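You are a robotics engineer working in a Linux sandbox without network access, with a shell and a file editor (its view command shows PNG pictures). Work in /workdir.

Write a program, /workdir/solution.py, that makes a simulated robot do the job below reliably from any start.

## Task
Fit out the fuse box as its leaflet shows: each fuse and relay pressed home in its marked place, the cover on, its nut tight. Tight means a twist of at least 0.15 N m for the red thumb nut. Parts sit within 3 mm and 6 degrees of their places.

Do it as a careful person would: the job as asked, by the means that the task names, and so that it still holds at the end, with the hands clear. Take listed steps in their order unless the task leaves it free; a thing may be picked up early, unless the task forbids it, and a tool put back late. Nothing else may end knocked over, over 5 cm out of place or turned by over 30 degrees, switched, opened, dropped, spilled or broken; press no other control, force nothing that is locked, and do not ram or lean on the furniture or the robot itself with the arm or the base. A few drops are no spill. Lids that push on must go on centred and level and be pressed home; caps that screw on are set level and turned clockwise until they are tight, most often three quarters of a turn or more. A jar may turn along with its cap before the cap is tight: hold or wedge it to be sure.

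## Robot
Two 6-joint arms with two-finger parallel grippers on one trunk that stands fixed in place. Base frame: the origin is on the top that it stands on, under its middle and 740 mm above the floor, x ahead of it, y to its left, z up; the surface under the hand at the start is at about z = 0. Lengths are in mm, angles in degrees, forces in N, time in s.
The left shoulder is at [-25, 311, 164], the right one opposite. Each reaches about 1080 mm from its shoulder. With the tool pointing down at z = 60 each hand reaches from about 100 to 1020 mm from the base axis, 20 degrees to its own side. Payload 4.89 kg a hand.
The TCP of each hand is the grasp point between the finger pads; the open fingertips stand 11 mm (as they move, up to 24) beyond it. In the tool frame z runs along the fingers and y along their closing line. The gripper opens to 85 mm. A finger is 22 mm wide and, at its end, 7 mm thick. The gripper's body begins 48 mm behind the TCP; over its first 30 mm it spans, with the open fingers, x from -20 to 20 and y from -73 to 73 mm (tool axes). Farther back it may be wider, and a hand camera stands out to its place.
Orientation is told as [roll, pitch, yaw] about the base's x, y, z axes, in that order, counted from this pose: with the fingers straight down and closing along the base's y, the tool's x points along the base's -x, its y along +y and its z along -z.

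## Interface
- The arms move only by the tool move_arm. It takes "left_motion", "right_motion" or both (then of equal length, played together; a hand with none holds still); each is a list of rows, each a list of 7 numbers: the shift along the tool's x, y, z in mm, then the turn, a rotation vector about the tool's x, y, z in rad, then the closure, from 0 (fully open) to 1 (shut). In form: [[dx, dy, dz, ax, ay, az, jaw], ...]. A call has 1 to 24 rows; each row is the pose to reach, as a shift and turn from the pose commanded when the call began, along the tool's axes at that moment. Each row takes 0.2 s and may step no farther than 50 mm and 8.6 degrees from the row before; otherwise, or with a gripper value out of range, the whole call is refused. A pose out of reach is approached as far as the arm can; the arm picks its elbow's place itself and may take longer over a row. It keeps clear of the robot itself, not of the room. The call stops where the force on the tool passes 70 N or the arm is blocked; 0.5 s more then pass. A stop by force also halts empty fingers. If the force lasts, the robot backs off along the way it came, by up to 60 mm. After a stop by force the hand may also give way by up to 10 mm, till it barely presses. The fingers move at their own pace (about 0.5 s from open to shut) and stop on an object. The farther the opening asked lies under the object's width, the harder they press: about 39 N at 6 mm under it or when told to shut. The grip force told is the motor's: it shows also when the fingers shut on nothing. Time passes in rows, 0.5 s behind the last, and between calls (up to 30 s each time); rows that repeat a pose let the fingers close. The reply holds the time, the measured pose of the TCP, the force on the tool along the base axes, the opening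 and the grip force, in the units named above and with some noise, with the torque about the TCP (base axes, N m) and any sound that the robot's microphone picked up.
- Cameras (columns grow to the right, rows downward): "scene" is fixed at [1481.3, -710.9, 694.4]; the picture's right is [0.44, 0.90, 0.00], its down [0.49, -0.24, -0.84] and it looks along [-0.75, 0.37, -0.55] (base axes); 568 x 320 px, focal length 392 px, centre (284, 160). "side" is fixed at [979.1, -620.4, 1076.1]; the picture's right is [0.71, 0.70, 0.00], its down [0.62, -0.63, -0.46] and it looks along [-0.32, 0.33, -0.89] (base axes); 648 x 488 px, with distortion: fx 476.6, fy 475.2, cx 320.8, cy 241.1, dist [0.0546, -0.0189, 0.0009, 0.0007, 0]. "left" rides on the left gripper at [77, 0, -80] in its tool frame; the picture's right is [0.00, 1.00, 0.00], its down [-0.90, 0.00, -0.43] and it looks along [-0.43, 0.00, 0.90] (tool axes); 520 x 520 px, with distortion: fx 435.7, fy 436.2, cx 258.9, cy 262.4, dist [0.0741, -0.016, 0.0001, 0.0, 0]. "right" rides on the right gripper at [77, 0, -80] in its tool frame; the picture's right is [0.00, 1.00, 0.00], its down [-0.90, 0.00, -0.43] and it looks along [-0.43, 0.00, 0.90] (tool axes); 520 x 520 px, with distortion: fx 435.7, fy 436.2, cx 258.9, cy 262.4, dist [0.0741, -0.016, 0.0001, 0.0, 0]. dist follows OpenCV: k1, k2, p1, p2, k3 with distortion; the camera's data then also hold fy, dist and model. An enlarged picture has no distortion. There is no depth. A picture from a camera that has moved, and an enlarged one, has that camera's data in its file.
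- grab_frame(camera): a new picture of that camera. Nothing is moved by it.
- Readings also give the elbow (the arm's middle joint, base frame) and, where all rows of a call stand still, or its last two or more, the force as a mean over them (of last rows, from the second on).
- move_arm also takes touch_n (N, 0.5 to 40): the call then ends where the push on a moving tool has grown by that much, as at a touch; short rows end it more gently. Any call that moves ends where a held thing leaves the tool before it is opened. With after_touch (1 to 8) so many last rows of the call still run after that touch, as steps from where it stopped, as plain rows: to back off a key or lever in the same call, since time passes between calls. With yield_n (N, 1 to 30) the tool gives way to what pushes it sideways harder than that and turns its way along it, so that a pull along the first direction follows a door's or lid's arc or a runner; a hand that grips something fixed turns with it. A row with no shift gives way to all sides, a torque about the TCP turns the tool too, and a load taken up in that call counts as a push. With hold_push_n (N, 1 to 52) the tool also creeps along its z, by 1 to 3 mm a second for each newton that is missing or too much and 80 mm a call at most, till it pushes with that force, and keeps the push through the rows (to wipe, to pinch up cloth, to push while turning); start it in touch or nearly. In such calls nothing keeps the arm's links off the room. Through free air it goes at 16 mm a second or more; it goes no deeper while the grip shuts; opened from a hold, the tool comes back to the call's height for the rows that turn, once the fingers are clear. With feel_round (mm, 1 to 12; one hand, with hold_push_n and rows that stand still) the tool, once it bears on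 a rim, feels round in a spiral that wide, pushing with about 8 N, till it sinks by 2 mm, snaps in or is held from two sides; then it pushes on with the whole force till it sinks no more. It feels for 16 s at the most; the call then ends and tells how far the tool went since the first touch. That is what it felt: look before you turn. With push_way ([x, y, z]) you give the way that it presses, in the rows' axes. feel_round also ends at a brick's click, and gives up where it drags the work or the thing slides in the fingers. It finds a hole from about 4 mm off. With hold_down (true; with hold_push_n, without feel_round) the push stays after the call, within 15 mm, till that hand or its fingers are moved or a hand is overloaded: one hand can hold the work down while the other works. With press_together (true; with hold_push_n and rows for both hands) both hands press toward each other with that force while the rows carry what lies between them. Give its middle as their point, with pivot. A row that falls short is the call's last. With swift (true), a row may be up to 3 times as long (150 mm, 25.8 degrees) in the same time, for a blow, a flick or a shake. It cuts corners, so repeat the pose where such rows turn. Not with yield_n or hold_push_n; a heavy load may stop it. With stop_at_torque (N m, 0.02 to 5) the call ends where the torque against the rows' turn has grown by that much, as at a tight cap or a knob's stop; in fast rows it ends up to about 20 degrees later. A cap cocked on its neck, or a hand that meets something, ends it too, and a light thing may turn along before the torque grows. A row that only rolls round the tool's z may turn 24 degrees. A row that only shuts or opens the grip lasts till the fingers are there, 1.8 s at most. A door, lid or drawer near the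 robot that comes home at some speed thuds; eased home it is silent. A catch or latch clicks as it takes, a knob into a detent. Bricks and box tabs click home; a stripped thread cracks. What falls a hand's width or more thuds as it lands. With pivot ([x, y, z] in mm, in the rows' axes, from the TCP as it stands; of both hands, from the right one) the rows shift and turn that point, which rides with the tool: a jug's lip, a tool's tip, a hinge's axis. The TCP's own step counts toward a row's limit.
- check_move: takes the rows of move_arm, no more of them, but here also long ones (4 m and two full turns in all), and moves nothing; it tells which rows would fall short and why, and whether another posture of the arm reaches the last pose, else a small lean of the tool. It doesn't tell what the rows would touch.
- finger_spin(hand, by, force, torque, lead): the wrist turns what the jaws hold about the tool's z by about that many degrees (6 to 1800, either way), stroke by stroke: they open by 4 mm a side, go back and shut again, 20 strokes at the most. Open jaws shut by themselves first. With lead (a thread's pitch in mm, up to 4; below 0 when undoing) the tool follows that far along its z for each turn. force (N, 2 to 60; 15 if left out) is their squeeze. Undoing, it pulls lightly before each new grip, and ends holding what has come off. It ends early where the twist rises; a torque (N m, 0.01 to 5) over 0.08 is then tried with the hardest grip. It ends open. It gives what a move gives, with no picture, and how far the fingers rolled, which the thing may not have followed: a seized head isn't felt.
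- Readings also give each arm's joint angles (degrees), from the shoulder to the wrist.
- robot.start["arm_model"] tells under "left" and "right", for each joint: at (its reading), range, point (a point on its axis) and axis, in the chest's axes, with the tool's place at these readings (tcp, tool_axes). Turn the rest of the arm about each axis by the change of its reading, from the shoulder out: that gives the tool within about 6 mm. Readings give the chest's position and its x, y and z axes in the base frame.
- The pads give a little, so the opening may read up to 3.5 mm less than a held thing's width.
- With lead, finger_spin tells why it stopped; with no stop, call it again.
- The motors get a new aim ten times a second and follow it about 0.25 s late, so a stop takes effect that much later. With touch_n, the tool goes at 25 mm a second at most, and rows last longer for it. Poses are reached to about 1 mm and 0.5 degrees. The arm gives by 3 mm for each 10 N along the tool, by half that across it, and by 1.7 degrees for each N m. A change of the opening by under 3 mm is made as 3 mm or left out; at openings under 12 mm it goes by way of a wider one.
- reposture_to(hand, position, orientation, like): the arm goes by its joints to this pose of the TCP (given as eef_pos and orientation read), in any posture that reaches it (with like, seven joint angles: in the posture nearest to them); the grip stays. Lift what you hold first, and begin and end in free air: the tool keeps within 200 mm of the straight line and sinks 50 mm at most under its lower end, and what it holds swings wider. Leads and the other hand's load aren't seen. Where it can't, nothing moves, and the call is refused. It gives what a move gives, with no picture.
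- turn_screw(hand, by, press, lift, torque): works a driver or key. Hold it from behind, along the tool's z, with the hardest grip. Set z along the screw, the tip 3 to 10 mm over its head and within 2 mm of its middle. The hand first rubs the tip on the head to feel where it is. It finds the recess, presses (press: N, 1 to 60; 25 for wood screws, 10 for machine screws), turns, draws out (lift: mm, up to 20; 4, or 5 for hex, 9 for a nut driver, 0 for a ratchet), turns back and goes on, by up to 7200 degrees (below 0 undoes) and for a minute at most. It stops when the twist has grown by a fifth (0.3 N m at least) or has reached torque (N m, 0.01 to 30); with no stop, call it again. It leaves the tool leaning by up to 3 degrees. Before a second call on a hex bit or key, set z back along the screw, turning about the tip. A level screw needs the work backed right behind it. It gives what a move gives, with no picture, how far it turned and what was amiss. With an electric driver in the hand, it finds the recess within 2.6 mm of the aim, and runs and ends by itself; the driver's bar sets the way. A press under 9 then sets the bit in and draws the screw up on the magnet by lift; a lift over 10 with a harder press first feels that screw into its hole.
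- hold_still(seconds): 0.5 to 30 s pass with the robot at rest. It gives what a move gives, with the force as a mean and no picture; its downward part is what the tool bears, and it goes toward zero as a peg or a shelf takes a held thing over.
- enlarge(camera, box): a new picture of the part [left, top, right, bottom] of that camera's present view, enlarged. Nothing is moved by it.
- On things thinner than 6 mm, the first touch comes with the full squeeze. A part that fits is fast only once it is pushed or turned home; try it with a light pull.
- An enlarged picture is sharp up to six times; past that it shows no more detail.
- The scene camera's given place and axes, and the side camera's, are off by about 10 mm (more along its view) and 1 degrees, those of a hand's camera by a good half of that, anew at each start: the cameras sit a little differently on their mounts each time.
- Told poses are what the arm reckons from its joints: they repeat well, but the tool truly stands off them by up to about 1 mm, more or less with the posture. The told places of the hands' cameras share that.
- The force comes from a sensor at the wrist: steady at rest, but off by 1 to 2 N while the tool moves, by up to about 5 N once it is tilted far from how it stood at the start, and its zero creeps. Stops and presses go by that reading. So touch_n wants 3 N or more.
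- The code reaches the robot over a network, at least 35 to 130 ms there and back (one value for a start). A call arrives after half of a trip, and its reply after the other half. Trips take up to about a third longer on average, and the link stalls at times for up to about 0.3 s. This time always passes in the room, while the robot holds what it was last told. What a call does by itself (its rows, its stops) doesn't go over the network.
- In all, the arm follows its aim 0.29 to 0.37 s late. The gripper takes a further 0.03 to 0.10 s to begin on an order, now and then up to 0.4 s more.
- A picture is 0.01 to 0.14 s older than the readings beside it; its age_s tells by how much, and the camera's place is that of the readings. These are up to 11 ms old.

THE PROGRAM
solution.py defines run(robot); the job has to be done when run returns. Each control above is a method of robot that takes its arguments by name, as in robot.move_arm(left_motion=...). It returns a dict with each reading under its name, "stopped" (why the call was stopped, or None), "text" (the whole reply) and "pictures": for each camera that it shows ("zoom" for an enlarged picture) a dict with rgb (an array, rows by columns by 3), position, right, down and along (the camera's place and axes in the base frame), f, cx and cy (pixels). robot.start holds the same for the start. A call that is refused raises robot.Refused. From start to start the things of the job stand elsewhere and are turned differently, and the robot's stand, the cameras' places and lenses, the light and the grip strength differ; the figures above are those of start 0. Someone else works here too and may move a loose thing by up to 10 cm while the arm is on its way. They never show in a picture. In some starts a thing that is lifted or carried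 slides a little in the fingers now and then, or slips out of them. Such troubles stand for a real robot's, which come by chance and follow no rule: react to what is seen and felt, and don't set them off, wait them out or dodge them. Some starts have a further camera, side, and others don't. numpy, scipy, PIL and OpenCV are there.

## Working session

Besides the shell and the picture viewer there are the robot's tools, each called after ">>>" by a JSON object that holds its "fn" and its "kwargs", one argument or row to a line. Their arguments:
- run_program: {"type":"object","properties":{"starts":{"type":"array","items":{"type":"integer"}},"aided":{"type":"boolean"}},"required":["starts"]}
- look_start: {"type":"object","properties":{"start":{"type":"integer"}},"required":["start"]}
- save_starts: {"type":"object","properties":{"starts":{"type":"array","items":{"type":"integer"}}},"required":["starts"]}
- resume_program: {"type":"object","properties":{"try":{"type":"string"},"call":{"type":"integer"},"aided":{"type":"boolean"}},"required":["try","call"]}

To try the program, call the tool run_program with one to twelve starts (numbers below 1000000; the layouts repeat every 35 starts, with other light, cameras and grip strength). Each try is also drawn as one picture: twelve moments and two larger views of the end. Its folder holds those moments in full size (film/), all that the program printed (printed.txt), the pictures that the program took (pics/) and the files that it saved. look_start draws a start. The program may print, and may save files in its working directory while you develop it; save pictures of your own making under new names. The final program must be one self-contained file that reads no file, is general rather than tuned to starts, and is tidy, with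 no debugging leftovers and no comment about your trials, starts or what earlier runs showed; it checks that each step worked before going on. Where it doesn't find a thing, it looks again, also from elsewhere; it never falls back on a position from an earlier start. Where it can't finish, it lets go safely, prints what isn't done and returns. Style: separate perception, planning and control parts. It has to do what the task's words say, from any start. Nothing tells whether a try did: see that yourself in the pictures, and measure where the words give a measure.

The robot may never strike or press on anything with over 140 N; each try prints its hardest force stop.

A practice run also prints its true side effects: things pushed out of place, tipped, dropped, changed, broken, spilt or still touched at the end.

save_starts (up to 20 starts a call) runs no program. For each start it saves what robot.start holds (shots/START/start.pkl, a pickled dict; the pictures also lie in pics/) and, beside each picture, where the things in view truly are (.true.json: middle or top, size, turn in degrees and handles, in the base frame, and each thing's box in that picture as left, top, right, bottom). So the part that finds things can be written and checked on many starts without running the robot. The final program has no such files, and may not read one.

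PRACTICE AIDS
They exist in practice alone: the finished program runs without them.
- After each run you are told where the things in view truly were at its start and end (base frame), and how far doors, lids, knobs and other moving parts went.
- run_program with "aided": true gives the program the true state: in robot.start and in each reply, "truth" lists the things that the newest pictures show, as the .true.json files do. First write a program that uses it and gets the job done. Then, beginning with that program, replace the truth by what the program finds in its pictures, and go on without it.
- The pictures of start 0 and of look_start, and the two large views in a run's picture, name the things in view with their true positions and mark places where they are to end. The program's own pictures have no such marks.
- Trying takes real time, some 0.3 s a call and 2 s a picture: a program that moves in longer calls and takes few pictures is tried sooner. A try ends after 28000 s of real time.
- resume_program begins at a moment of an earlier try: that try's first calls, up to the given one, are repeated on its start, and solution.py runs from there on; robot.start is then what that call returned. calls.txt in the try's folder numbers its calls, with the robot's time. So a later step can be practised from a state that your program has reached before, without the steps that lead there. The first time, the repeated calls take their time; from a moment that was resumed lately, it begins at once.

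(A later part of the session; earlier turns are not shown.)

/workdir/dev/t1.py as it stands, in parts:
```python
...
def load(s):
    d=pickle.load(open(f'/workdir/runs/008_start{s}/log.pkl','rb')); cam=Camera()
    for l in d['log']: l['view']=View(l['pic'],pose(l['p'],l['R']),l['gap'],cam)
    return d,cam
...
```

```bash
cd /workdir && cat src/e_finding.py; cat dev/t1.py dev/t5.py
```

```text
# ======================================================================
# Perception: finding the things
# ======================================================================


DEV = []


def learn_white(camera, matches):
    """Takes the bare deck beside the block's slots as the camera's neutral grey."""
    spots = lattice([-20, -12, 12, 20], [-4, 10, 20, 30], [DECK_TOP])
    readings = [probe(match.view.rgb, match.view.project(apply(match.frame, spots))[None])[0] for match in matches]
    readings = np.concatenate(readings).astype(float)
    camera.white = np.median(readings[readings.min(1) > 0], axis=0)


def locate_pattern(matches):
    """The flat pose of a slot pattern that was matched in one or more pictures."""
    model = np.concatenate([match.points for match in matches])
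    seen = np.concatenate([match.view.on_level(match.pixels, match.points[0, 2]) for match in matches])[:, :2]
    yaw = yaw_of(align(model, seen)[0])
    return flat_pose(*(seen - apply(flat_pose(0, 0, yaw), model)[:, :2]).mean(0), yaw)


def find_block(views, camera):
    """Finds the block by its slots, and with them the camera's mounting error and its grey."""
    matches = [match for match in (match_pattern(view, BLOCK_SLOTS) for view in views)
               if match and len(match.points) >= 14]
    if len(matches) < 2:
        return None
    frame = calibrate(camera, matches)
    matches = matches_near(views, BLOCK_SLOTS, frame, 8)
    if len(matches) < 3:
        return None
    learn_white(camera, matches)
    return calibrate(camera, matches)


def look_up(view, image, points):
    """An image's values at any number of points, and whether the fingers leave those in sight."""
    pixels = view.project(points)[None]
    pieces = [pixels[:, at:at + 30000] for at in range(0, len(points), 30000)]
    values, sight = (np.hstack([probe(layer, piece) for piece in pieces])[0] for layer in (image, unhidden(view)))
    return values, sight > 0.9


def find_stand(views):
    """Finds the stand by its row of slots; its two pockets tell which way round and how far along."""
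    def pocket_darkness(frame):
        depths = []
        for pocket in STAND_POCKETS:
            spots = apply(frame, pocket + np.array([[0, 0, 0], [22, 0, 0], [-20, 0, 0], [0, 24, 0], [0, -24, 0]]))
            looks = [look_up(view, balanced(view)[..., 0], spots) for view in views]
            seen = [1 - values[0] / np.median(values[1:]) for values, sight in looks if sight.all()]
            depths.append(np.clip(np.median(seen), 0, 0.35) if seen else 0)
        return sum(depths)

    matches = [match for match in (match_pattern(view, STAND_SLOTS) for view in views) if match]
    if not matches:
        return None
    row = max(matches, key=lambda match: len(match.points)).frame
    flipped = row @ flat_pose(2 * STAND_SLOTS.points[0, 0], 0, 180)
    frame = max((way @ flat_pose(0, shift, 0) for way in (row, flipped) for shift in (0, -40, 40)), key=pocket_darkness)
    matches = matches_near(views, STAND_SLOTS, frame, 3)
    return locate_pattern(matches) if matches and pocket_darkness(frame) > 0.2 else None


def intrusion(shape, frame, solids):
    """How deep the shape's body would reach into other solids or the table."""
    points = apply(frame, shape.faces[shape.face_stuff == 0, 0])
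    return -min(solids.distance(points).min(), points[:, 2].min())


class TableMap:
    """A plan of the table: where bare wood was seen, and where only other things were."""
    STEP = 4.0

    def __init__(self, views, region):
        self.views, self.corner = views, np.array(region[0], float)
        xs, ys = (np.arange(low, high, self.STEP) for low, high in zip(*region))
        self.places, self.size = lattice(xs, ys, [0]), (len(xs), len(ys))
        looks = [look_up(view, likeness(view, "wood"), self.places) for view in views]
        self.wood, self.sight = np.array([values > 0.5 for values, _ in looks]), np.array([sight for _, sight in looks])
        self.bare = self.opened((self.wood & self.sight).sum(0) > 0.45 * self.sight.sum(0), 2)

    def opened(self, mask, width):
        return cv2.morphologyEx(np.uint8(mask).reshape(self.size), cv2.MORPH_OPEN, np.ones((width, width))).ravel() > 0

    def patches(self, mask, least_area):
        count, labels = cv2.connectedComponents(np.uint8(mask).reshape(self.size))
        patches = [np.float32(self.places[labels.ravel() == index, :2]) for index in range(1, count)]
        return [patch for patch in patches if len(patch) * self.STEP ** 2 > least_area]

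    def outline(self):
        return cv2.convexHull(np.concatenate(self.patches(self.opened(self.bare, 7), 6000)))

    def easels(self, known):
        """The leaflets: rectangles that show no wood, with wood along their visible edges."""
        free = self.bare | (Solids(known).distance(self.places) < 0)
        paper = [np.prod(look_up(view, likeness(view, "neutral"), self.places), axis=0) > 0.5 for view in self.views]
        covered = np.any(paper, axis=0) & ~free & (depth_within(self.outline(), self.places) > 0)
        half = EASEL.body.half[:2]
        inner = lattice(cells(half[0], 30), cells(half[1], 30), [0])
        rim, _, _ = np.array([sample for sample in surface_samples(EASEL.body, 20)[0] if sample[0, 2] > 0.5]).transpose(1, 0, 2)
        outward = np.c_[np.trunc(rim[:, :2] / (half - 1)), np.zeros(len(rim))]

        def rate(trials, reach):
            frames = np.float32(pose(trials * (1, 1, 0), turn(trials[:, 2:] * Z)))

            def values(mask, points):
                cell = (apply(frames, np.float32(points))[..., :2] - np.float32(self.corner)) / self.STEP
                return probe(np.float32(mask).reshape(self.size), cell[..., ::-1])
            return (np.sum(values(covered, rim - reach * outward) * values(self.bare, rim + reach * outward), axis=1)
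                    - values(free, inner).sum(1))

        found, (low, high) = [], (self.places.min(0), self.places.max(0))
        coarse = lattice(np.arange(low[0], high[0], 20), np.arange(low[1], high[1] + 150, 20), np.arange(0, 180, 10))
        while len(found) < 3:
            ratings = np.concatenate([rate(part, 16) for part in np.array_split(coarse, 20)])
            options = []
            for trial in coarse[np.argsort(-ratings)[:6]]:
                for reach in (10, 6, 4):
                    trials = trial + lattice(*[np.arange(-3, 4)] * 3) * reach * (0.6, 0.6, 0.15)
                    rated = rate(trials, reach)
                    trial = trials[rated > rated.max() - 0.3].mean(0)
                options.append((rated.max(), *trial))
            rating, *trial = max(options)
            if DEV: print(round(rating,1), np.round(trial,1))
            if rating < 7:
                break
            fit = Fit(Shape(EASEL.solids[1:2], 12.0), self.views, known)
            ways = [fit.refine(flat_pose(*trial) @ flat_pose(0, 0, way), sliding(5, 1), 8.0, 2.0) for way in (0, 180)]
            if DEV: print([(f[:2,3].round(1),round(float(yaw_of(f)),1),round(r,2)) for f,r in ways])
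            found.append(max(ways, key=lambda way: way[1])[0])
            footprint = Solids(EASEL.at(found[-1])[:1]).distance(self.places) < 1
            free, covered = free | footprint, covered & ~footprint
        return found

    def clutter(self, known):
        """A box round each large thing on the table that is not among the known solids."""
        solids, strange = Solids(known), np.zeros(len(self.places), bool)
        open_table = (depth_within(self.outline(), self.places) > 10) & ~self.bare
        for view, sight in zip(self.views, self.sight):
            sight = sight & open_table & (look_up(view, view.rgb[..., 1], self.places)[0] < 245)
            strange[sight] |= solids.first_hit(view.pose()[:3, 3], self.places[sight], -6.0) >= 1
        if DEV: DEV.append(np.uint8(np.dstack([m.reshape(self.size) for m in (self.bare,self.sight.any(0),strange)])*255))
        boxes = [cv2.minAreaRect(patch) for patch in self.patches(self.opened(strange, 5), 2500)]
        return [Solid(flat_pose(*middle, yaw, 30), np.array([*size, 60]) / 2, None, False) for middle, size, yaw in boxes]


def depth_within(outline, places):
    """How far inside a convex outline each place is."""
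    corners = outline[:, 0]
    inward = unit(np.roll(corners, -1, axis=0) - corners)[:, ::-1] * (-1, 1)
    return np.min(places[:, :2] @ inward.T - np.sum(corners * inward, axis=1), axis=1)


def likely_spots(part, views, supports, region, count):
    """Places in a region where the pictures show a patch of the part's colour."""
    xs, ys = (np.arange(low, high, 4.0) for low, high in zip(*region))
    places = lattice(xs, ys, [0])
    levels = supports.height(places)
    places[:, 2] = levels + {"fuse": 9, "relay": 26, "nut": 14, "cover": 65}[part.kind]
    values, sight = np.array([look_up(view, likeness(view, part.shape.body.stuff), places) for view in views]).swapaxes(0, 1)
    shown = np.float32((values * sight).sum(0) / (sight.sum(0) + 0.3)).reshape(len(xs), len(ys))
    patches = cv2.blur(shown, (5, 5)) - 0.8 * cv2.blur(shown, (15, 15))
    peaks = np.flatnonzero((patches == cv2.dilate(patches, np.ones((7, 7)))).ravel() & (patches.ravel() > 0.1) & (levels < 75))
    return places[peaks[np.argsort(-patches.ravel()[peaks])[:count]]]


def resting_poses(part, place, levels):
    """Poses in which the part could rest with its body over `place`, in one group for each way of resting."""
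    for level in levels:
        sunk = [(np.eye(3), 0.0)] if part.kind in ("fuse", "relay") and level in (STAND_TOP, DECK_TOP) else []
        for axes, height in RESTS[part.kind] + sunk:
            rest = pose((*-(axes @ part.shape.middle)[:2], level + height), axes)
            upright = abs(axes[2, 2]) > 0.9
            yaws = [0] if upright and part.kind == "nut" else np.arange(0, 180 if upright else 360, 15)
            trials = lattice(place[0] + np.array([-6, -2, 2, 6]), place[1] + np.array([-6, -2, 2, 6]), [0], yaws)
            yield pose(trials[:, :3], turn(trials[:, 3:] * Z)) @ rest


def best_views(views, point, count, blockers):
    """The views that show a point largest."""
    def size(view):
        pixel = view.project(point[None])
        clear = blockers.first_hit(view.pose()[:3, 3], point[None] + 8 * Z, 1.0)[0] >= 1
        inside = np.all(abs(pixel - view.size / 2) < view.size / 2 - 12 * view.scale(point))
        return view.scale(point) * clear * inside * probe(unhidden(view), pixel[None])[0, 0]
    sizes = np.array([size(view) for view in views])
    return [views[index] for index in np.argsort(-sizes)[:count] if sizes[index] > 0]


Sighting = namedtuple("Sighting", "frame rating")


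def fit_part(part, views, place, others):
    """The part's best pose near a place, whichever way it rests there."""
    solids = Solids(others)
    views = best_views(views, place, 4, solids)
    if not views:
        return None
    ring = place + lattice([-9, 0, 9], [-9, 0, 9], [0])
    levels = {level for level in np.round(solids.height(ring)) if level < 70}
    fit = Fit(part.shape, views[:3], others)
    rough = []
    for frames in resting_poses(part, place, levels):
        ratings = fit.rate(frames, 3.0)
        if intrusion(part.shape, frames[ratings.argmax()], solids) < 6:
            rough.append(Sighting(frames[ratings.argmax()], ratings.max()))
    rough.sort(key=lambda sighting: -sighting.rating)
    fit = Fit(part.shape, views, others)
    fine = [Sighting(*fit.refine(frame, sliding(2.5, 7), 2.5, 0.8)) for frame, rating in rough[:3]
            if rating > max(0.3, rough[0].rating - 0.3)]
    if not fine:
        return None
    level = max(fine, key=lambda sighting: sighting.rating)
    if len(views) < 2 or part.kind == "cover":
        return level
    tilted = Sighting(*fit.refine(level.frame, floating(2.0, 7), 2.0, 0.8))
    best = tilted if tilted.rating > level.rating + 0.08 else level
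    return best if intrusion(part.shape, best.frame, solids) < 3 else None
import sys; sys.path.insert(0,'/workdir/dev')
from sol import *
import pickle,time
np.set_printoptions(suppress=True,precision=3,linewidth=200)
STARTS=[35,36,37,38,39,40,41,42,43,44,46]
def load(s):
    d=pickle.load(open(f'/workdir/runs/008_start{s}/log.pkl','rb')); cam=Camera()
    for l in d['log']: l['view']=View(l['pic'],pose(l['p'],l['R']),l['gap'],cam)
    return d,cam
def calib(d,cam):
    V=[l['view'] for l in d['log'][:10]]
    B=[match_pattern(v,BLOCK_SLOTS) for v in V]; b=max((m for m in B if m),key=lambda m:len(m.points)).frame
    b,=calibrate(cam,[[m for m in B if m and len(m.points)>=14]])
    B=matches_near(V,BLOCK_SLOTS,b,8); b,=calibrate(cam,[B])
    return b,B
COL={'large %s fuse'%c:c for c in 'yellow green orange red blue white'.split()}; COL.update({'black relay':'black','grey relay':'grey','red thumb nut':'nut','clear fuse cover':'cover'})
TN={p.name:{'fuse':'large '+p.name,'relay':p.name,'cover':'clear fuse cover','nut':'red thumb nut'}[p.kind] for p in PARTS}
def err(part,F,t):
    c=apply(F,np.array([[0,0,{'fuse':5,'relay':7.5,'nut':7.5,'cover':33.5}[part.kind]]]))[0]
    tilt=angle_between(F[:3,2],Z)
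    yaw=np.degrees(np.arctan2(-F[1,2],-F[0,2])) if t['tilt']>30 else yaw_of(F)
    m=360 if t['tilt']>30 else 180
    return c-t['centre'],0 if part.kind=='nut' else (yaw-t['yaw']+m/2)%m-m/2,tilt-t['tilt']
def draw(view,shape,F,zoom=1,col=(255,0,255),im=None):
    if im is None: im=cv2.resize(view.rgb,None,fx=zoom,fy=zoom,interpolation=cv2.INTER_CUBIC)
    e=apply(inv(F),view.pose()[None,:3,3])[0]; p,a,b=shape.rims.transpose(1,0,2)
    vis=(((e-p)*a).sum(1)>0)|(((e-p)*b).sum(1)>0)
    for u in view.project(apply(F,p[vis].astype(float))): cv2.circle(im,tuple(np.int32(np.clip((u+.5)*zoom-.5,-999,9999)*4)),4,col,-1,cv2.LINE_AA,2)
    return im
from t1 import *
import sol; sol.DEV.append(None)
for s in [int(a) for a in sys.argv[1:]] or STARTS:
    d,cam=load(s); t=d['truth']; V=[l['view'] for l in d['log'][:8]]; t0=time.time()
    b=find_block(V,cam); st=find_stand(V)
    print('#',s,[(t[k]['centre'][:2],t[k]['yaw']) for k in ('fuse box leaflet','model boat leaflet')])
    others=BLOCK.at(b)+STAND.at(st)
    M=TableMap(V,((200,-650),(1250,100))); E=M.easels(others); t1=time.time()
    others+=[x for e in E for x in EASEL.at(e)]
    for p in PARTS:
        c=t[TN[p.name]]; others.append(box(around(0,184 if p.kind=='cover' else 36),around(0,96 if p.kind=='cover' else 30),(0,2*c['centre'][2]))._replace(frame=flat_pose(*c['centre'][:2],c['yaw'],c['centre'][2])))
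    C=M.clutter(others)
    print('  ',[(c.frame[:2,3].round().tolist(),c.half.round().tolist()) for c in C],'%.1f %.1f'%(t1-t0,time.time()-t1))
ims=sol.DEV[1:]; ims+=[ims[0]*0]*(-len(ims)%6)
cv2.imwrite('../v/t.png',cv2.resize(np.vstack([np.hstack(ims[i:i+6]) for i in range(0,len(ims),6)]),None,fx=1.6,fy=1.6,interpolation=0)[...,::-1])
```

```bash
cd /workdir && cat dev/lib1.py dev/e7.py dev/e8.py dev/k0.py; cat dev/t4.py dev/t6.py; ls runs; head -c 2500 survey.txt
```

```text
import numpy as np, pickle, os
from scipy.spatial.transform import Rotation as Rot
R0=np.diag([-1.,1,-1]); np.set_printoptions(suppress=True,precision=1,linewidth=200)
def pose(p=(0,0,0),R=np.eye(3)):
    T=np.eye(4); T[:3,:3]=R; T[:3,3]=p; return T
def rot(ax,a): return Rot.from_euler(ax,a,degrees=True).as_matrix()
def ori(rpy): return rot('xyz',rpy)@R0
def up(T,h): return pose([0,0,h])@T
inv=np.linalg.inv
def tip(g): return np.interp(g,[0,13,30,43,60,85],[23.2,23.5,22.7,21.3,18.2,10.5])
class Arm:
    def __init__(s,robot):
        s.r=robot; s.st=robot.start; s.gap=s.st['right_finger_gap'] if s.st['right_finger_force']<5 else 0; s.log=[]; s.cmd=s.T
    @property
    def T(s): return pose(s.st['right_eef_pos'],ori(s.st['right_orientation']))
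    def go(s,T,gap=None,step=40,rstep=7,hold=1,**kw):
        if gap is not None: s.gap=gap
        while True:
            D=inv(s.cmd)@T; d=D[:3,3]; rv=Rot.from_matrix(D[:3,:3]).as_rotvec()
            n=max(1,int(np.ceil(max(np.linalg.norm(d)/step,np.degrees(np.linalg.norm(rv))/rstep))))
            rows=[[*(d*k/n),*(rv*k/n),1-s.gap/85.3] for k in range(1,n+1)]
            rows+=[rows[-1]]*hold; done=len(rows)<=24; rows=rows[:24]
            s.st=s.r.move_arm(right_motion=[[float(x) for x in r] for r in rows],**kw)
            s.cmd=s.cmd@pose(rows[-1][:3],Rot.from_rotvec(rows[-1][3:6]).as_matrix())
            if s.st['stopped'] or 'hold_push_n' in kw: s.cmd=s.T; break
            if done: break
        return s.st
    def fine(s,T,tol=.35):
        s.go(T,hold=2)
        for i in range(5):
            e=T[:3,3]-s.T[:3,3]
            if np.linalg.norm(e)<tol: break
            s.go(pose(e*.8)@s.cmd)
        print('  fine',i,T[:3,3]-s.T[:3,3])
    def grip(s,gap): s.go(s.cmd,gap,hold=3)
    def show(s,tag=''):
        t=s.st
        print(tag,t['right_eef_pos'],t['right_orientation'],'F',t['right_wrist_force'],t['right_moment'],'gap',t['right_finger_gap'],t['right_finger_force'],(t['stopped'] or '')[:60],{k:v for k,v in t.items() if k not in ('text','stopped','truth','pictures','t','arm_model') and not k.startswith(('left_','right_','chest','right joints','stopped in'))})
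    def pic(s,tag='',cam='right',box=None):
        r=s.r.grab_frame(camera=cam) if box is None else s.r.enlarge(camera=cam,box=box)
        pic=list(r['pictures'].values())[0]
        s.log.append(dict(tag=tag,cam=cam,pic=pic,T=s.T,gap=s.st['right_finger_gap'],truth=r.get('truth')))
        return pic
    def zoom(s,cam,P,size,tag=''):
        pic=s.r.start['pictures'][cam] if cam in s.r.start.get('pictures',{}) else pickle.load(open('/workdir/shots/0/start.pkl','rb'))['pictures'][cam]
        q=np.array(P)-pic['position']; z=q@pic['along']
        u=pic['cx']+pic['f']*(q@pic['right'])/z; v=pic['cy']+pic['f']*(q@pic['down'])/z; h=size/2/z*pic['f']
        s.pic(tag,cam,[int(u-h),int(v-h),int(u+h),int(v+h)])
    def save(s,name='log.pkl'): pickle.dump(s.log,open(name,'wb'))
def lying(c,yawb,h):
    b=np.array([np.cos(np.radians(yawb)),np.sin(np.radians(yawb)),0]); x=np.array([0,0,1.]); z=-b
    return pose([*c,h],np.c_[x,np.cross(z,x),z])
def sidegrasp(P,th,low,zlow,w):
    b=-P[:3,2]; U=np.array([0,0,1.]); t=np.radians(th)
    z=np.sin(t)*b-np.cos(t)*U; x=-(np.cos(t)*b+np.sin(t)*U)
    c=P[:3,3]-b*low; c[2]=zlow
    return pose(c-11*x-tip(w)*z,np.c_[x,np.cross(z,x),z])
BLOCK=pose([856,-236,0],rot('z',3.745))@pose([0.9,-1.4,0])
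def fuse(a,c,yb,x,off,mode):
    b=np.array([np.cos(np.radians(yb)),np.sin(np.radians(yb))])
    P=lying(np.array(c)+11*b,yb,4.5)
    G=sidegrasp(P,15,21,1,29)
    a.go(up(G,120),42); a.go(up(G,8))
    a.go(up(G,-5),step=2,touch_n=4)
    a.go(up(a.cmd,2)); a.grip(0); G=a.T
    a.go(up(a.cmd,80))
    H=inv(P)@G
    S=pose([674.5,-416,18],rot('z',-90)); T=S@H
    a.go(pose([640,-420,140],ori([0,0,-90]))); a.go(up(T,45)); a.go(up(T,16))
    a.go(up(T,-2),step=2,touch_n=4); a.show('in')
    a.grip(45); a.go(a.cmd@pose([0,0,-25])); a.go(up(a.cmd,100))
    G=pose([674.5,-416,18+7+23.5],ori([0,0,0]))
    a.go(up(G,60),22); a.go(G,step=5,touch_n=5); a.grip(0); H=inv(S)@a.T
    a.go(up(a.cmd,70),step=10)
    T=pose(off)@BLOCK@pose([x,-24,34])@H; print(T[:3,3])
    a.go(up(T,60)); a.go(up(T,16))
    if mode=='hop':
        for d in ([3,3,4],[2,2,2],[0,4,0],[6,6,6]):
            E=[]
            for k in range(6):
                a.go(pose(np.array(d)*(1+.1*k),rot('xyz',[0,0,0]))@up(T,16),hold=0); a.go(up(T,16),hold=1); E.append(a.T[:3,3]-up(T,16)[:3,3])
            print(d,np.array(E).ravel())
        a.go(up(T,-3),step=1.5,touch_n=5); a.show('touch')
        for f in (15,25,35): a.go(a.cmd,hold=8,hold_push_n=f); a.show('push%d'%f)
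    else:
        a.go(up(T,-3),step=1.5,touch_n=5); a.show('touch')
        a.go(a.cmd,hold=8,hold_push_n=30,feel_round=4); a.show('feel')
    a.go(a.T); a.show('eased'); a.grip(20); a.go(up(a.cmd,80))
def run(robot):
    a=Arm(robot)
    robot.move_arm(left_motion=[[0,0,-30*k,0,0,0,0] for k in (1,2,3)]+[[0,40*k,-90,0,0,0,0] for k in range(1,7)])
    fuse(a,[510.3,-316.1],198,-67.5,[-.8,.5,0],'hop')
    fuse(a,[562-6*np.cos(.192)+1,-429-6*np.sin(.192)-1],11,13.5,[1.5,0,0],'feel')
    # grey relay
    yb=80; b=np.array([np.cos(np.radians(yb)),np.sin(np.radians(yb))])
    P=lying(np.array([737,-442])+7.5*b,yb,14); G=sidegrasp(P,15,25,8,28)
    a.go(up(G,100),40); a.pic('relay'); a.go(G,step=5,touch_n=5); a.show('relay'); a.grip(0); a.show('grip'); H=inv(P)@a.T; a.go(up(a.cmd,90)); a.pic('held',box=[130,230,400,500])
    S=pose([646,-395,18+11],rot('z',-90)); T=S@H
    a.go(up(T,50)); a.go(up(T,5)); a.go(up(T,-3),step=1.5,touch_n=4); a.show('stand'); print(T[:3,3]); a.grip(45); a.go(a.cmd@pose([0,0,-35])); a.pic('stood'); a.go(up(a.cmd,100))
    G=S@pose([0,0,8+22.7],ori([0,0,90]))
    a.go(up(G,60),42); a.pic('stood'); a.go(G,step=5,touch_n=5); a.grip(0); a.show('grip2'); H=inv(S)@a.T; a.go(up(a.cmd,80)); a.pic('held',box=[130,230,400,500])
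    T=pose([-.8,.5,0])@BLOCK@pose([40,22,34])@H; print(T[:3,3])
    a.go(up(T,60)); a.go(up(T,15)); a.pic('hover',box=[130,230,400,500]); a.go(up(T,-3),step=1.5,touch_n=5); a.show('touch')
    a.go(a.cmd,hold=8,hold_push_n=30,feel_round=4); a.show('feel')
    a.go(a.T); a.grip(40); a.go(up(a.cmd,80)); a.pic('done'); a.zoom('side',[856,-236,40],200)
    a.save()
def run(robot):
    a=Arm(robot)
    robot.move_arm(left_motion=[[0,0,-30*k,0,0,0,0] for k in (1,2,3)]+[[0,40*k,-90,0,0,0,0] for k in range(1,7)])
    C=pose([1066,-268,0],rot('z',83)); R=ori([0,-40,0])
    G=pose(np.array([1066,-268,56])+11*R[:,0]-22*R[:,2],R)
    a.go(pose([850,-300,250],R),52); a.go(up(G,60)); a.pic('pre'); a.go(up(G,10)); a.go(up(G,-5),step=2,touch_n=4); a.show('top'); print(G[:3,3])
    a.go(up(a.cmd,2)); a.grip(0); a.show('grip'); H=inv(C)@a.T
    a.go(up(a.cmd,30),step=10); a.show('lift'); a.zoom('side',[1066,-268,60],300); a.go(pose([-30,0,80])@a.cmd); a.pic('held')
    S=pose([648,-330,18],rot('z',90)); T=S@H
    a.go(up(T,90)); a.go(up(T,6)); a.go(up(T,-5),step=2,touch_n=4); a.show('down'); print(T[:3,3]); a.grip(55); a.go(up(a.cmd,60)); a.pic('staged')
    G=pose([648,-330,18+56+22],ori([0,0,0])); a.go(up(G,100)); a.pic('staged'); a.go(up(G,6)); a.go(up(G,-5),step=2,touch_n=4); a.show('top'); a.go(up(a.cmd,2)); a.grip(0); a.show('grip'); H=inv(S)@a.T
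    a.go(up(a.cmd,85),step=20); a.pic('held'); a.show('held')
    T=pose([-.8,.5,0])@BLOCK@pose([0,0,15],rot('z',180))@H; print(T[:3,3])
    a.go(up(T,90)); a.go(up(T,35)); a.pic('over'); a.zoom('side',[856,-236,60],300)
    a.go(up(T,-3),step=2,touch_n=5); a.show('touch')
    a.go(a.cmd,hold=8,hold_push_n=15,feel_round=4); a.show('feel')
    a.go(a.cmd,hold=8,hold_push_n=30); a.show('push'); a.go(up(a.cmd,1)); a.grip(55); a.go(up(a.cmd,70)); a.pic('on'); a.zoom('side',[856,-236,60],300)
    # nut
    N=pose([1000,-430,0]); R=ori([0,-30,-7]); G=pose(np.array([1000,-430,1])+11*R[:,0]-22.7*R[:,2]-np.array([4,0,0]),R)
    a.go(up(G,120),45); a.go(up(G,8)); a.go(up(G,-5),step=2,touch_n=4); a.show('table'); a.go(up(a.cmd,2)); a.grip(0); a.show('grip'); H=inv(N)@a.T
    a.go(up(a.cmd,70),step=20); a.pic('held',box=[130,230,400,500]); S=pose([646,-395,18]); T=S@H
    a.go(up(T,50)); a.go(up(T,6)); a.go(up(T,-5),step=2,touch_n=4); a.show('down'); a.grip(45); a.go(up(a.cmd,50))
    G=pose([646,-395,18+4+22.7],ori([0,0,0])); a.go(up(G,50)); a.pic('staged'); a.go(G,step=5,touch_n=4); a.grip(0); a.show('grip'); H=inv(S)@a.T
    a.go(up(a.cmd,100)); a.pic('held',box=[130,230,400,500])
    T=pose([-.8,.5,0])@pose(BLOCK[:3,3]+[0,0,93])@H; print(T[:3,3])
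    a.go(up(T,25)); a.go(up(T,4)); a.pic('over',box=[130,230,400,500]); a.go(up(T,-12),step=1.5,touch_n=4); a.show('touch'); a.zoom('scene',[856,-236,90],180)
    for k in range(4):
        a.st=robot.finger_spin(hand='right',by=1800,force=20,torque=0.25,lead=1.0); a.show('spin'); print(a.st['text'][-500:]); a.cmd=a.T
        a.zoom('scene',[856,-236,90],180)
        if a.st['stopped']: break
    a.gap=50; a.go(up(a.cmd,50)); a.pic('end')
    a.save()
import numpy as np
def ik(T):
    z=T[:3,2]; W2=T[:3,3]-242*z-[60,-420,164]
    r=np.hypot(*W2[:2]); q1=np.arctan2(W2[1],W2[0])-np.arcsin(134/r)
    u=np.array([np.cos(q1),np.sin(q1),0]); n=np.array([-u[1],u[0],0])
    q6=np.arccos(z@n); m=(z-np.cos(q6)*n)/np.sin(q6); phi=np.arctan2(-m[2],m@u)
    a=W2@u-100*np.sin(phi); h=W2[2]-100*np.cos(phi); return np.hypot(a,h)
from t1 import *
ims=[]
for s in [int(a) for a in sys.argv[1:]] or STARTS:
    d,cam=load(s); t=d['truth']; b,B=calib(d,cam); learn_white(cam,B); V=[l['view'] for l in d['log'][:8]]
    others=BLOCK.at(b)+STAND.at(flat_pose(*t['fuse stand']['centre'][:2],0))
    for k in ('fuse box leaflet','model boat leaflet'): others+=EASEL.at(flat_pose(*t[k]['centre'][:2],t[k]['yaw']))
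    print(s)
    for p in PARTS:
        t0=time.time()
        spots=likely_spots(p,V,Solids(others),(760,-330),(400,240),6)
        S=sorted([x for x in [fit_part(p,V,q,others) for q in spots] if x],key=lambda x:-x.rating)
        e=err(p,S[0].frame,t[TN[p.name]])
        def terms(x):
            f=Fit(p.shape,best_views(V,p.shape.middle_at(x.frame),4,Solids(others)),others); 
            if not f.views: return 0
            f.note_hidden(x.frame); f.rate(x.frame[None],.8); return f.terms[:,0]
        def near(x):
            c=p.shape.middle_at(x.frame); k=min(t,key=lambda k:norm(c[:2]-t[k]['centre'][:2])); return k[-10:] if norm(c[:2]-t[k]['centre'][:2])<20 else c.round().astype(int)
        if S[0].rating<1.2 or abs(e[1])>6 or norm(e[0])>4 or (len(S)>1 and S[0].rating-S[1].rating<.3):
            print('  %12s'%p.name,e[0].round(1),'%5.1f %5.1f'%e[1:],' | '.join('%.2f %s %s'%(x.rating,terms(x),near(x)) for x in S[:2]))
        if abs(e[1])>6 or norm(e[0])>4:
            c=p.shape.middle_at(S[0].frame)
            for v in best_views(V,c,2,Solids(others)):
                u=(v.project(c[None])[0]*3).astype(int); im=np.pad(draw(v,p.shape,S[0].frame,3),((120,120),(120,120),(0,0))); ims.append(im[u[1]:u[1]+240,u[0]:u[0]+240])
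ims+=[np.zeros((240,240,3),np.uint8)]*(-len(ims)%6)
if ims: cv2.imwrite('../v/t.png',np.vstack([np.hstack(ims[i:i+6]) for i in range(0,len(ims),6)])[...,::-1])
from t1 import *
d,cam=load(38); t=d['truth']; V=[l['view'] for l in d['log'][:8]]; b=find_block(V,cam)
sc=View(d['start']['pictures']['scene'],np.eye(4),0,Camera())
s0=pickle.load(open('/workdir/shots/0/start.pkl','rb')); sd=View(s0['pictures']['side'],np.eye(4),0,Camera())
ims=[]
for v in (V[0],V[4],V[5],V[7],sc,sd):
    im=np.zeros((520,650,3),np.uint8); im[:v.size[1],:v.size[0]]=v.rgb
    for k in ('fuse box leaflet','model boat leaflet'):
        F=flat_pose(*t[k]['centre'][:2],t[k]['yaw'])
        if v is sd and k[0]=='f': F=flat_pose(911,-38,1)
        for D,c in ((193,(255,0,0)),(134,(0,160,0)),(100,(0,0,255))):
            P=v.project(apply(F,np.array([[-210,-96.5,0],[-210,-96.5+D,265],[210,-96.5+D,265],[210,-96.5,0]])))
            cv2.polylines(im,[np.int32(P)],True,c,1,cv2.LINE_AA)
    ims.append(im)
cv2.imwrite('../v/t.png',np.vstack([np.hstack(ims[:3]),np.hstack(ims[3:])])[...,::-1])
003_start0
004_start0
005_start0
006_start0
007_start0
008_start35
008_start36
008_start37
008_start38
008_start39
008_start40
008_start41
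008_start42
008_start43
008_start44
008_start45
008_start46
009_start0
010_start0
011_start0
== 0 ['scene', 'right', 'left', 'side'] [388.4, -7.2, 347.9] [418.4, -439.7, 266.0] [0.0, 0.1, 0.0] [0.1, -0.0, 163.9]
    fuse block [856.0, -236.0, 47.0] [250.0, 150.0, 93.0] 4.0 0
    clear fuse cover [1066.0, -268.0, 34.0] [184.0, 96.0, 67.0] 83.0 0
    large yellow fuse [503.0, -317.0, 4.0] [10.0, 29.0, 34.0] -162.0 88
    large green fuse [686.0, -455.0, 4.0] [10.0, 29.0, 34.0] -6.0 88
    large orange fuse [807.0, -448.0, 4.0] [10.0, 29.0, 34.0] 119.0 88
    large red fuse [562.0, -429.0, 4.0] [10.0, 29.0, 34.0] 11.0 88
    large blue fuse [486.0, -423.0, 4.0] [10.0, 29.0, 34.0] 154.0 88
    large white fuse [874.0, -419.0, 4.0] [10.0, 29.0, 34.0] 102.0 88
    black relay [564.0, -216.0, 14.0] [28.0, 28.0, 37.0] -90.0 90
    grey relay [736.0, -441.0, 14.0] [28.0, 28.0, 37.0] 80.0 90
    red thumb nut [1000.0, -430.0, 8.0] [28.0, 28.0, 15.0] 145.0 0
    model water can [325.0, -403.0, 25.0] [21.0, 21.0, 34.0] -90.0 0
    mushroom vent [325.0, -351.0, 20.0] [20.0, 20.0, 23.0] -90.0 0
    model chimney [325.0, -299.0, 30.0] [14.0, 14.0, 44.0] -90.0 0
    bow board [255.0, -403.0, 32.0] [8.0, 52.0, 49.0] -90.0 0
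    model boat leaflet [519.0, 30.0, 133.0] [420.0, 193.0, 265.0] -90.0 0
== 1 ['scene', 'right', 'left', 'side'] [474.7, 5.6, 286.0] [549.0, -492.6, 319.9] [0.0, 0.0, 0.0] [0.0, -0.1, 164.1]
    fuse block [857.0, -221.0, 47.0] [250.0, 150.0, 93.0] 1.0 0
    clear fuse cover [941.0, -386.0, 34.0] [184.0, 96.0, 67.0] -168.0 0
    large yellow fuse [538.0, -219.0, 4.0] [10.0, 29.0, 34.0] -95.0 88
    large green fuse [635.0, -491.0, 4.0] [10.0, 29.0, 34.0] -58.0 88
    large orange fuse [776.0, -439.0, 4.0] [10.0, 29.0, 34.0] 25.0 88
    large red fuse [552.0, -365.0, 4.0] [10.0, 29.0, 34.0] -101.0 88
    large blue fuse [786.0, -385.0, 4.0] [10.0, 29.0, 34.0] -65.0 88
    large white fuse [502.0, -292.0, 4.0] [10.0, 29.0, 34.0] 96.0 88
    black relay [620.0, -270.0, 26.0] [28.0, 28.0, 37.0] 0.0 0
    grey relay [541.0, -439.0, 14.0] [28.0, 28.0, 37.0] -90.0 90
    red thumb nut [1081.0, -410.0, 8.0] [28.0, 28.0, 15.0] -142.0 0
    model boat leaflet [519.0, 30.0, 133.0] [420.0, 193.0, 265.0] -90.0 0
    cabin roof [372.0, 30.0, 21.0] [245.0, 58.0, 17.0] -90.0 0
    roof rest [372.0, 30.0, 6.0] [162.0, 60.0, 12.0] -90.0 0
    model hull [255.0, 30.0, 26.0] [420.0, 100.0, 51.0] -90.0 0
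    fuse stand [648.0, -315.0, 9.0] [110.0, 244.0, 18.0] 0.0 0
== 2 ['scene', 'right', 'left', 'side'] [559.2, 43.1, 316.9] [462.9, -410.8, 323.7] [-0.1, 0.0, 0.0
```

View /workdir/start0/pics/000_side.png

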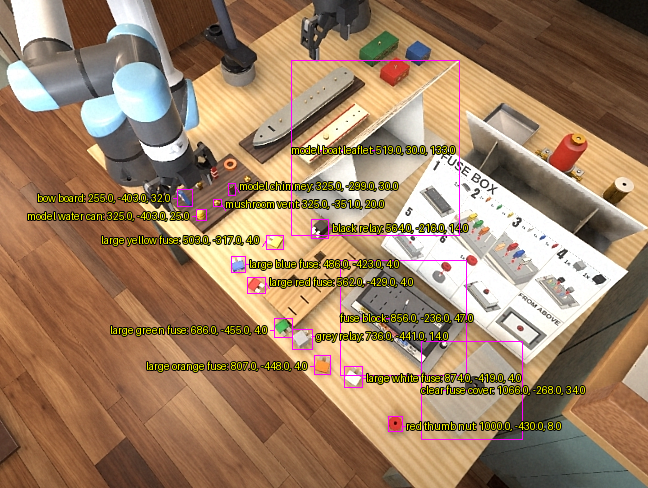

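View /workdir/start0/pics/000_scene.png

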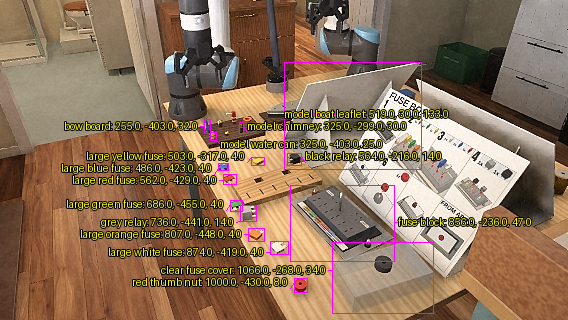

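```bash
cd /workdir && grep -E "leaflet" survey.txt | sed 's/^ *//' | sort | uniq -c | sort -k2 | head -70; grep -vE "^==|leaflet|large|relay|fuse block|cover|thumb" survey.txt | sed 's/^ *//' | sed 's/\[.*//' | sort | uniq -c; grep "fuse stand" survey.txt | sort | uniq -c
```

```text
      1 diesel filter leaflet [840.0, 131.0, 133.0] [420.0, 193.0, 265.0] 180.0 0
      2 fuse box leaflet [820.0, -81.0, 133.0] [420.0, 193.0, 265.0] 0.0 0
      5 model boat leaflet [469.0, -20.0, 133.0] [420.0, 193.0, 265.0] -90.0 0
      4 model boat leaflet [519.0, -20.0, 133.0] [420.0, 193.0, 265.0] -90.0 0
     26 model boat leaflet [519.0, 30.0, 133.0] [420.0, 193.0, 265.0] -90.0 0
      9 bow board 
     26 cabin roof 
      9 fuse stand 
     10 model chimney 
      2 model headlamp 
     14 model hull 
     28 model water can 
     14 mushroom vent 
     25 roof rest 
      2     fuse stand [598.0, -365.0, 9.0] [110.0, 244.0, 18.0] 0.0 0
      7     fuse stand [648.0, -315.0, 9.0] [110.0, 244.0, 18.0] 0.0 0
```

```bash
cd /workdir && python3 - <<'P'
import re
cur=None
for l in open('survey.txt'):
    if l.startswith('=='):
        if cur: print(cur)
        cur=l.split()[1]+' '+('S' if 'side' in l else '-')+' '
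    else:
        m=re.match(r'\s*(.*?) \[(.*?)\] \[(.*?)\] (\S+) (\S+)',l)
        n=m.group(1); c=[int(float(x)) for x in m.group(2).split(',')]
        for k,s in (('fuse block','B'),('clear fuse cover','C'),('red thumb nut','N'),('fuse stand','St'),('fuse box leaflet','L'),('model boat leaflet','Bo')):
            if n==k: cur+=f'{s}({c[0]},{c[1]},{int(float(m.group(4)))}) '
print(cur)
P
```

```text
0 S B(856,-236,4) C(1066,-268,83) N(1000,-430,145) Bo(519,30,-90) 
1 S B(857,-221,1) C(941,-386,-168) N(1081,-410,-142) Bo(519,30,-90) St(648,-315,0) 
2 S B(856,-226,-4) C(1077,-277,86) N(871,-454,152) Bo(519,30,-90) 
3 S B(860,-235,0) C(1085,-257,88) N(967,-359,-5) Bo(519,30,-90) 
4 S B(860,-235,0) C(1087,-286,88) N(916,-428,90) Bo(519,30,-90) 
5 S B(890,-302,-73) C(1073,-308,95) N(1101,-440,152) Bo(519,30,-90) 
6 S B(860,-235,0) C(1086,-339,95) N(933,-386,169) Bo(519,30,-90) St(648,-315,0) 
7 S B(813,-288,-6) C(1032,-316,87) N(1066,-465,22) Bo(469,-20,-90) 
8 S B(864,-282,-1) C(1081,-298,85) N(878,-468,174) Bo(519,-20,-90) 
9 S B(874,-242,-3) C(1086,-282,89) N(881,-408,-177) Bo(519,30,-90) 
10 S B(843,-235,0) C(1058,-331,83) N(846,-372,162) Bo(519,30,-90) St(648,-315,0) 
11 S B(873,-236,-2) C(1067,-260,91) N(1025,-441,139) Bo(519,30,-90) 
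12 S B(815,-421,163) C(1038,-333,89) N(988,-456,175) Bo(469,-20,-90) L(820,-81,0) St(598,-365,0) 
13 S B(853,-273,2) C(1070,-291,83) N(995,-434,81) Bo(519,-20,-90) 
14 S B(867,-221,1) C(1085,-287,96) N(1102,-431,142) Bo(519,30,-90) St(648,-315,0) 
15 S B(857,-232,-7) C(1063,-255,86) N(786,-363,114) Bo(519,30,-90) 
16 S B(808,-283,1) C(1010,-391,84) N(729,-504,-15) Bo(469,-20,-90) 
17 S B(868,-232,0) C(1096,-259,90) N(1008,-383,138) Bo(519,30,-90) 
18 S B(862,-224,0) C(1085,-298,89) N(894,-372,60) Bo(519,30,-90) 
19 S B(850,-242,-3) C(1075,-262,99) N(1072,-412,-42) Bo(519,30,-90) 
20 S B(853,-225,3) C(1087,-298,95) N(743,-364,162) Bo(519,30,-90) 
21 S B(878,-228,0) C(1079,-299,-86) N(933,-400,125) Bo(519,30,-90) 
22 S B(860,-235,0) C(1088,-340,98) N(932,-443,-46) Bo(519,30,-90) St(648,-315,0) 
23 S B(878,-234,-1) C(1088,-275,-98) N(808,-424,106) Bo(519,30,-90) St(648,-315,0) 
24 S B(866,-234,2) C(1074,-271,97) N(1094,-444,170) Bo(519,30,-90) 
25 S B(869,-219,-1) C(1070,-313,91) N(975,-446,95) Bo(519,30,-90) 
26 S B(792,-397,92) C(1020,-305,91) N(1062,-464,-34) Bo(469,-20,-90) St(598,-365,0) 
27 S B(860,-235,0) C(1081,-258,95) N(1051,-441,-29) Bo(519,30,-90) 
28 S B(876,-272,-1) C(1078,-345,92) N(958,-487,22) Bo(519,-20,-90) 
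29 S B(857,-241,3) C(1094,-310,91) N(975,-450,-147) Bo(519,30,-90) 
30 S B(867,-241,1) C(1086,-248,96) N(790,-440,42) Bo(519,30,-90) 
31 S B(860,-235,0) C(1057,-289,85) N(943,-401,50) Bo(519,30,-90) St(648,-315,0) 
32 S B(860,-285,0) C(1079,-326,92) N(861,-491,-32) Bo(519,-20,-90) 
33 S B(838,-346,108) C(1037,-329,92) N(874,-522,-116) Bo(469,-20,-90) L(820,-81,0) 
34 S B(853,-228,1) C(1054,-340,91) N(907,-437,16) Bo(519,30,-90) 
```

```bash
cd /workdir && cat dev/e5.py; python3 - <<'P'
import pickle,numpy as np,glob
for s in [35,36,37,38,39,40,41,42,43,44,46]:
    d=pickle.load(open(f'runs/008_start{s}/log.pkl','rb'))
    if s==35: print(d.keys(), d['log'][0].keys(), list(d['truth'].items())[0])
P
ls runs/008_start35; cat runs/008_start35/calls.txt | head -20; ls shots/0 shots/0/pics
```

```text
def run(robot):
    a=Arm(robot); truth={}
    def note(t):
        for th in t or []: truth[th['name']]=th
    note(robot.start['truth'])
    robot.move_arm(left_motion=[[0,0,-30*k,0,0,0,0] for k in (1,2,3)]+[[0,40*k,-90,0,0,0,0] for k in range(1,7)])
    a.go(a.p+[0,0,340-a.p[2]])
    for p,rpy in [((560,-400,330),(0,25,0)),((740,-400,310),(0,15,0)),((850,-400,290),(0,0,0)),((830,-280,310),(0,0,-30)),((720,-270,320),(0,12,0)),((560,-270,330),(0,20,20)),((740,-330,330),(0,0,90)),((860,-330,320),(0,-10,70))]:
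        a.go(p,ori(rpy),hold=2); a.pic('survey'); note(a.log[-1]['truth'])
    def zoom(P,size,tag):
        R=a.R; c=a.p+R@[77,0,-80]; al=R@[-.43,0,.903]; dn=R@[-.903,0,-.43]; q=np.array(P)-c; z=q@al
        u=260+436*(q@R[:,1])/z; v=260+436*(q@dn)/z; h=max(44,size/2/z*436)
        u=np.clip(u,h,520-h); v=np.clip(v,h,520-h)
        a.pic(tag,box=[int(u-h),int(v-h),int(u+h),int(v+h)])
    rng=np.random.default_rng(int(robot.start['right_eef_pos'][0]*10))
    B=np.array(truth['fuse block']['centre'])
    for yaw in (60,-60):
        R=ori([0,0,yaw]); p=B+R[:,0]*60; p[2]=300; p[0]=min(p[0],830); a.go(p,R,hold=2); zoom(B,230,'block')
    for n,t in sorted(truth.items(),key=lambda kv:-kv[1]['centre'][0]):
        if not any(k in n for k in ('large','relay','nut','cover')): continue
        P=np.array(t['centre']); far=P[0]>880
        R=ori([0,-20 if far else rng.uniform(-10,15),0 if far else rng.uniform(-100,100)])
        p=P-(R@[-.43,0,.903])*370-R@[77,0,-80]; p[2]=290 if (P[1]>-330) else 200
        if p[2]==200: p=P-R[:,2]*170
        if far: p[0]=min(p[0],920)
        a.go(p+[0,0,300-p[2]],R) if a.p[2]>250 else (a.go(a.p+[0,0,300-a.p[2]]),a.go(p+[0,0,300-p[2]],R))
        a.go(p,R,hold=2); zoom(P+[0,0,20 if 'cover' in n else 0],250 if 'cover' in n else 90,n)
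    pickle.dump(dict(log=a.log,truth=truth,start=robot.start),open('log.pkl','wb'))
dict_keys(['log', 'truth', 'start']) dict_keys(['tag', 'cam', 'pic', 'p', 'R', 'gap', 'truth']) ('fuse block', {'name': 'fuse block', 'centre': [856.0, -236.0, 47.0], 'size': [250.0, 150.0, 93.0], 'yaw': 4.0, 'tilt': 0, 'foot_top_z': [0.0, 93.0]})
calls.txt
film
film.png
log.pkl
pics
printed.txt
solution.py
1 2.5 s move_arm
2 3.7 s move_arm
3 5.6 s move_arm
4 5.6 s grab_frame
5 7.8 s move_arm
6 7.8 s grab_frame
7 9.5 s move_arm
8 9.6 s grab_frame
9 11.7 s move_arm
10 11.7 s grab_frame
11 13.9 s move_arm
12 13.9 s grab_frame
13 16.0 s move_arm
14 16.1 s grab_frame
15 19.4 s move_arm
16 19.4 s grab_frame
17 21.4 s move_arm
18 21.4 s grab_frame
19 23.2 s move_arm
20 23.2 s enlarge
shots/0:
pics
start.pkl

shots/0/pics:
000_left.json
000_left.png
000_left.true.json
000_right.json
000_right.png
000_right.true.json
000_scene.json
000_scene.png
000_scene.true.json
000_side.json
000_side.png
000_side.true.json
```

```bash
cd /workdir && cat tile.py; python3 tile.py v/t.png 6 $(for i in $(seq 0 34); do ls shots/$i/pics/*scene*.png | head -1; done) && python3 -c "
import cv2; im=cv2.imread('v/t.png'); print(im.shape); cv2.imwrite('v/t.png',cv2.resize(im,None,fx=.58,fy=.58,interpolation=cv2.INTER_AREA))"
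```

```text
import sys,cv2,numpy as np
out=sys.argv[1]; cols=int(sys.argv[2]); fs=sys.argv[3:]
ims=[cv2.imread(f) for f in fs]
h=max(i.shape[0] for i in ims); w=max(i.shape[1] for i in ims)
rows=(len(ims)+cols-1)//cols
M=np.zeros((rows*h,cols*w,3),np.uint8)
for k,(i,f) in enumerate(zip(ims,fs)):
    r,c=divmod(k,cols); M[r*h:r*h+i.shape[0],c*w:c*w+i.shape[1]]=i
    cv2.putText(M,f.split('/')[-1][:-4],(c*w+3,r*h+14),0,0.5,(0,255,255),1)
if M.shape[1]>1950:
    s=1950/M.shape[1]; M=cv2.resize(M,None,fx=s,fy=s,interpolation=cv2.INTER_AREA)
cv2.imwrite(out,M)
(1099, 1950, 3)
```

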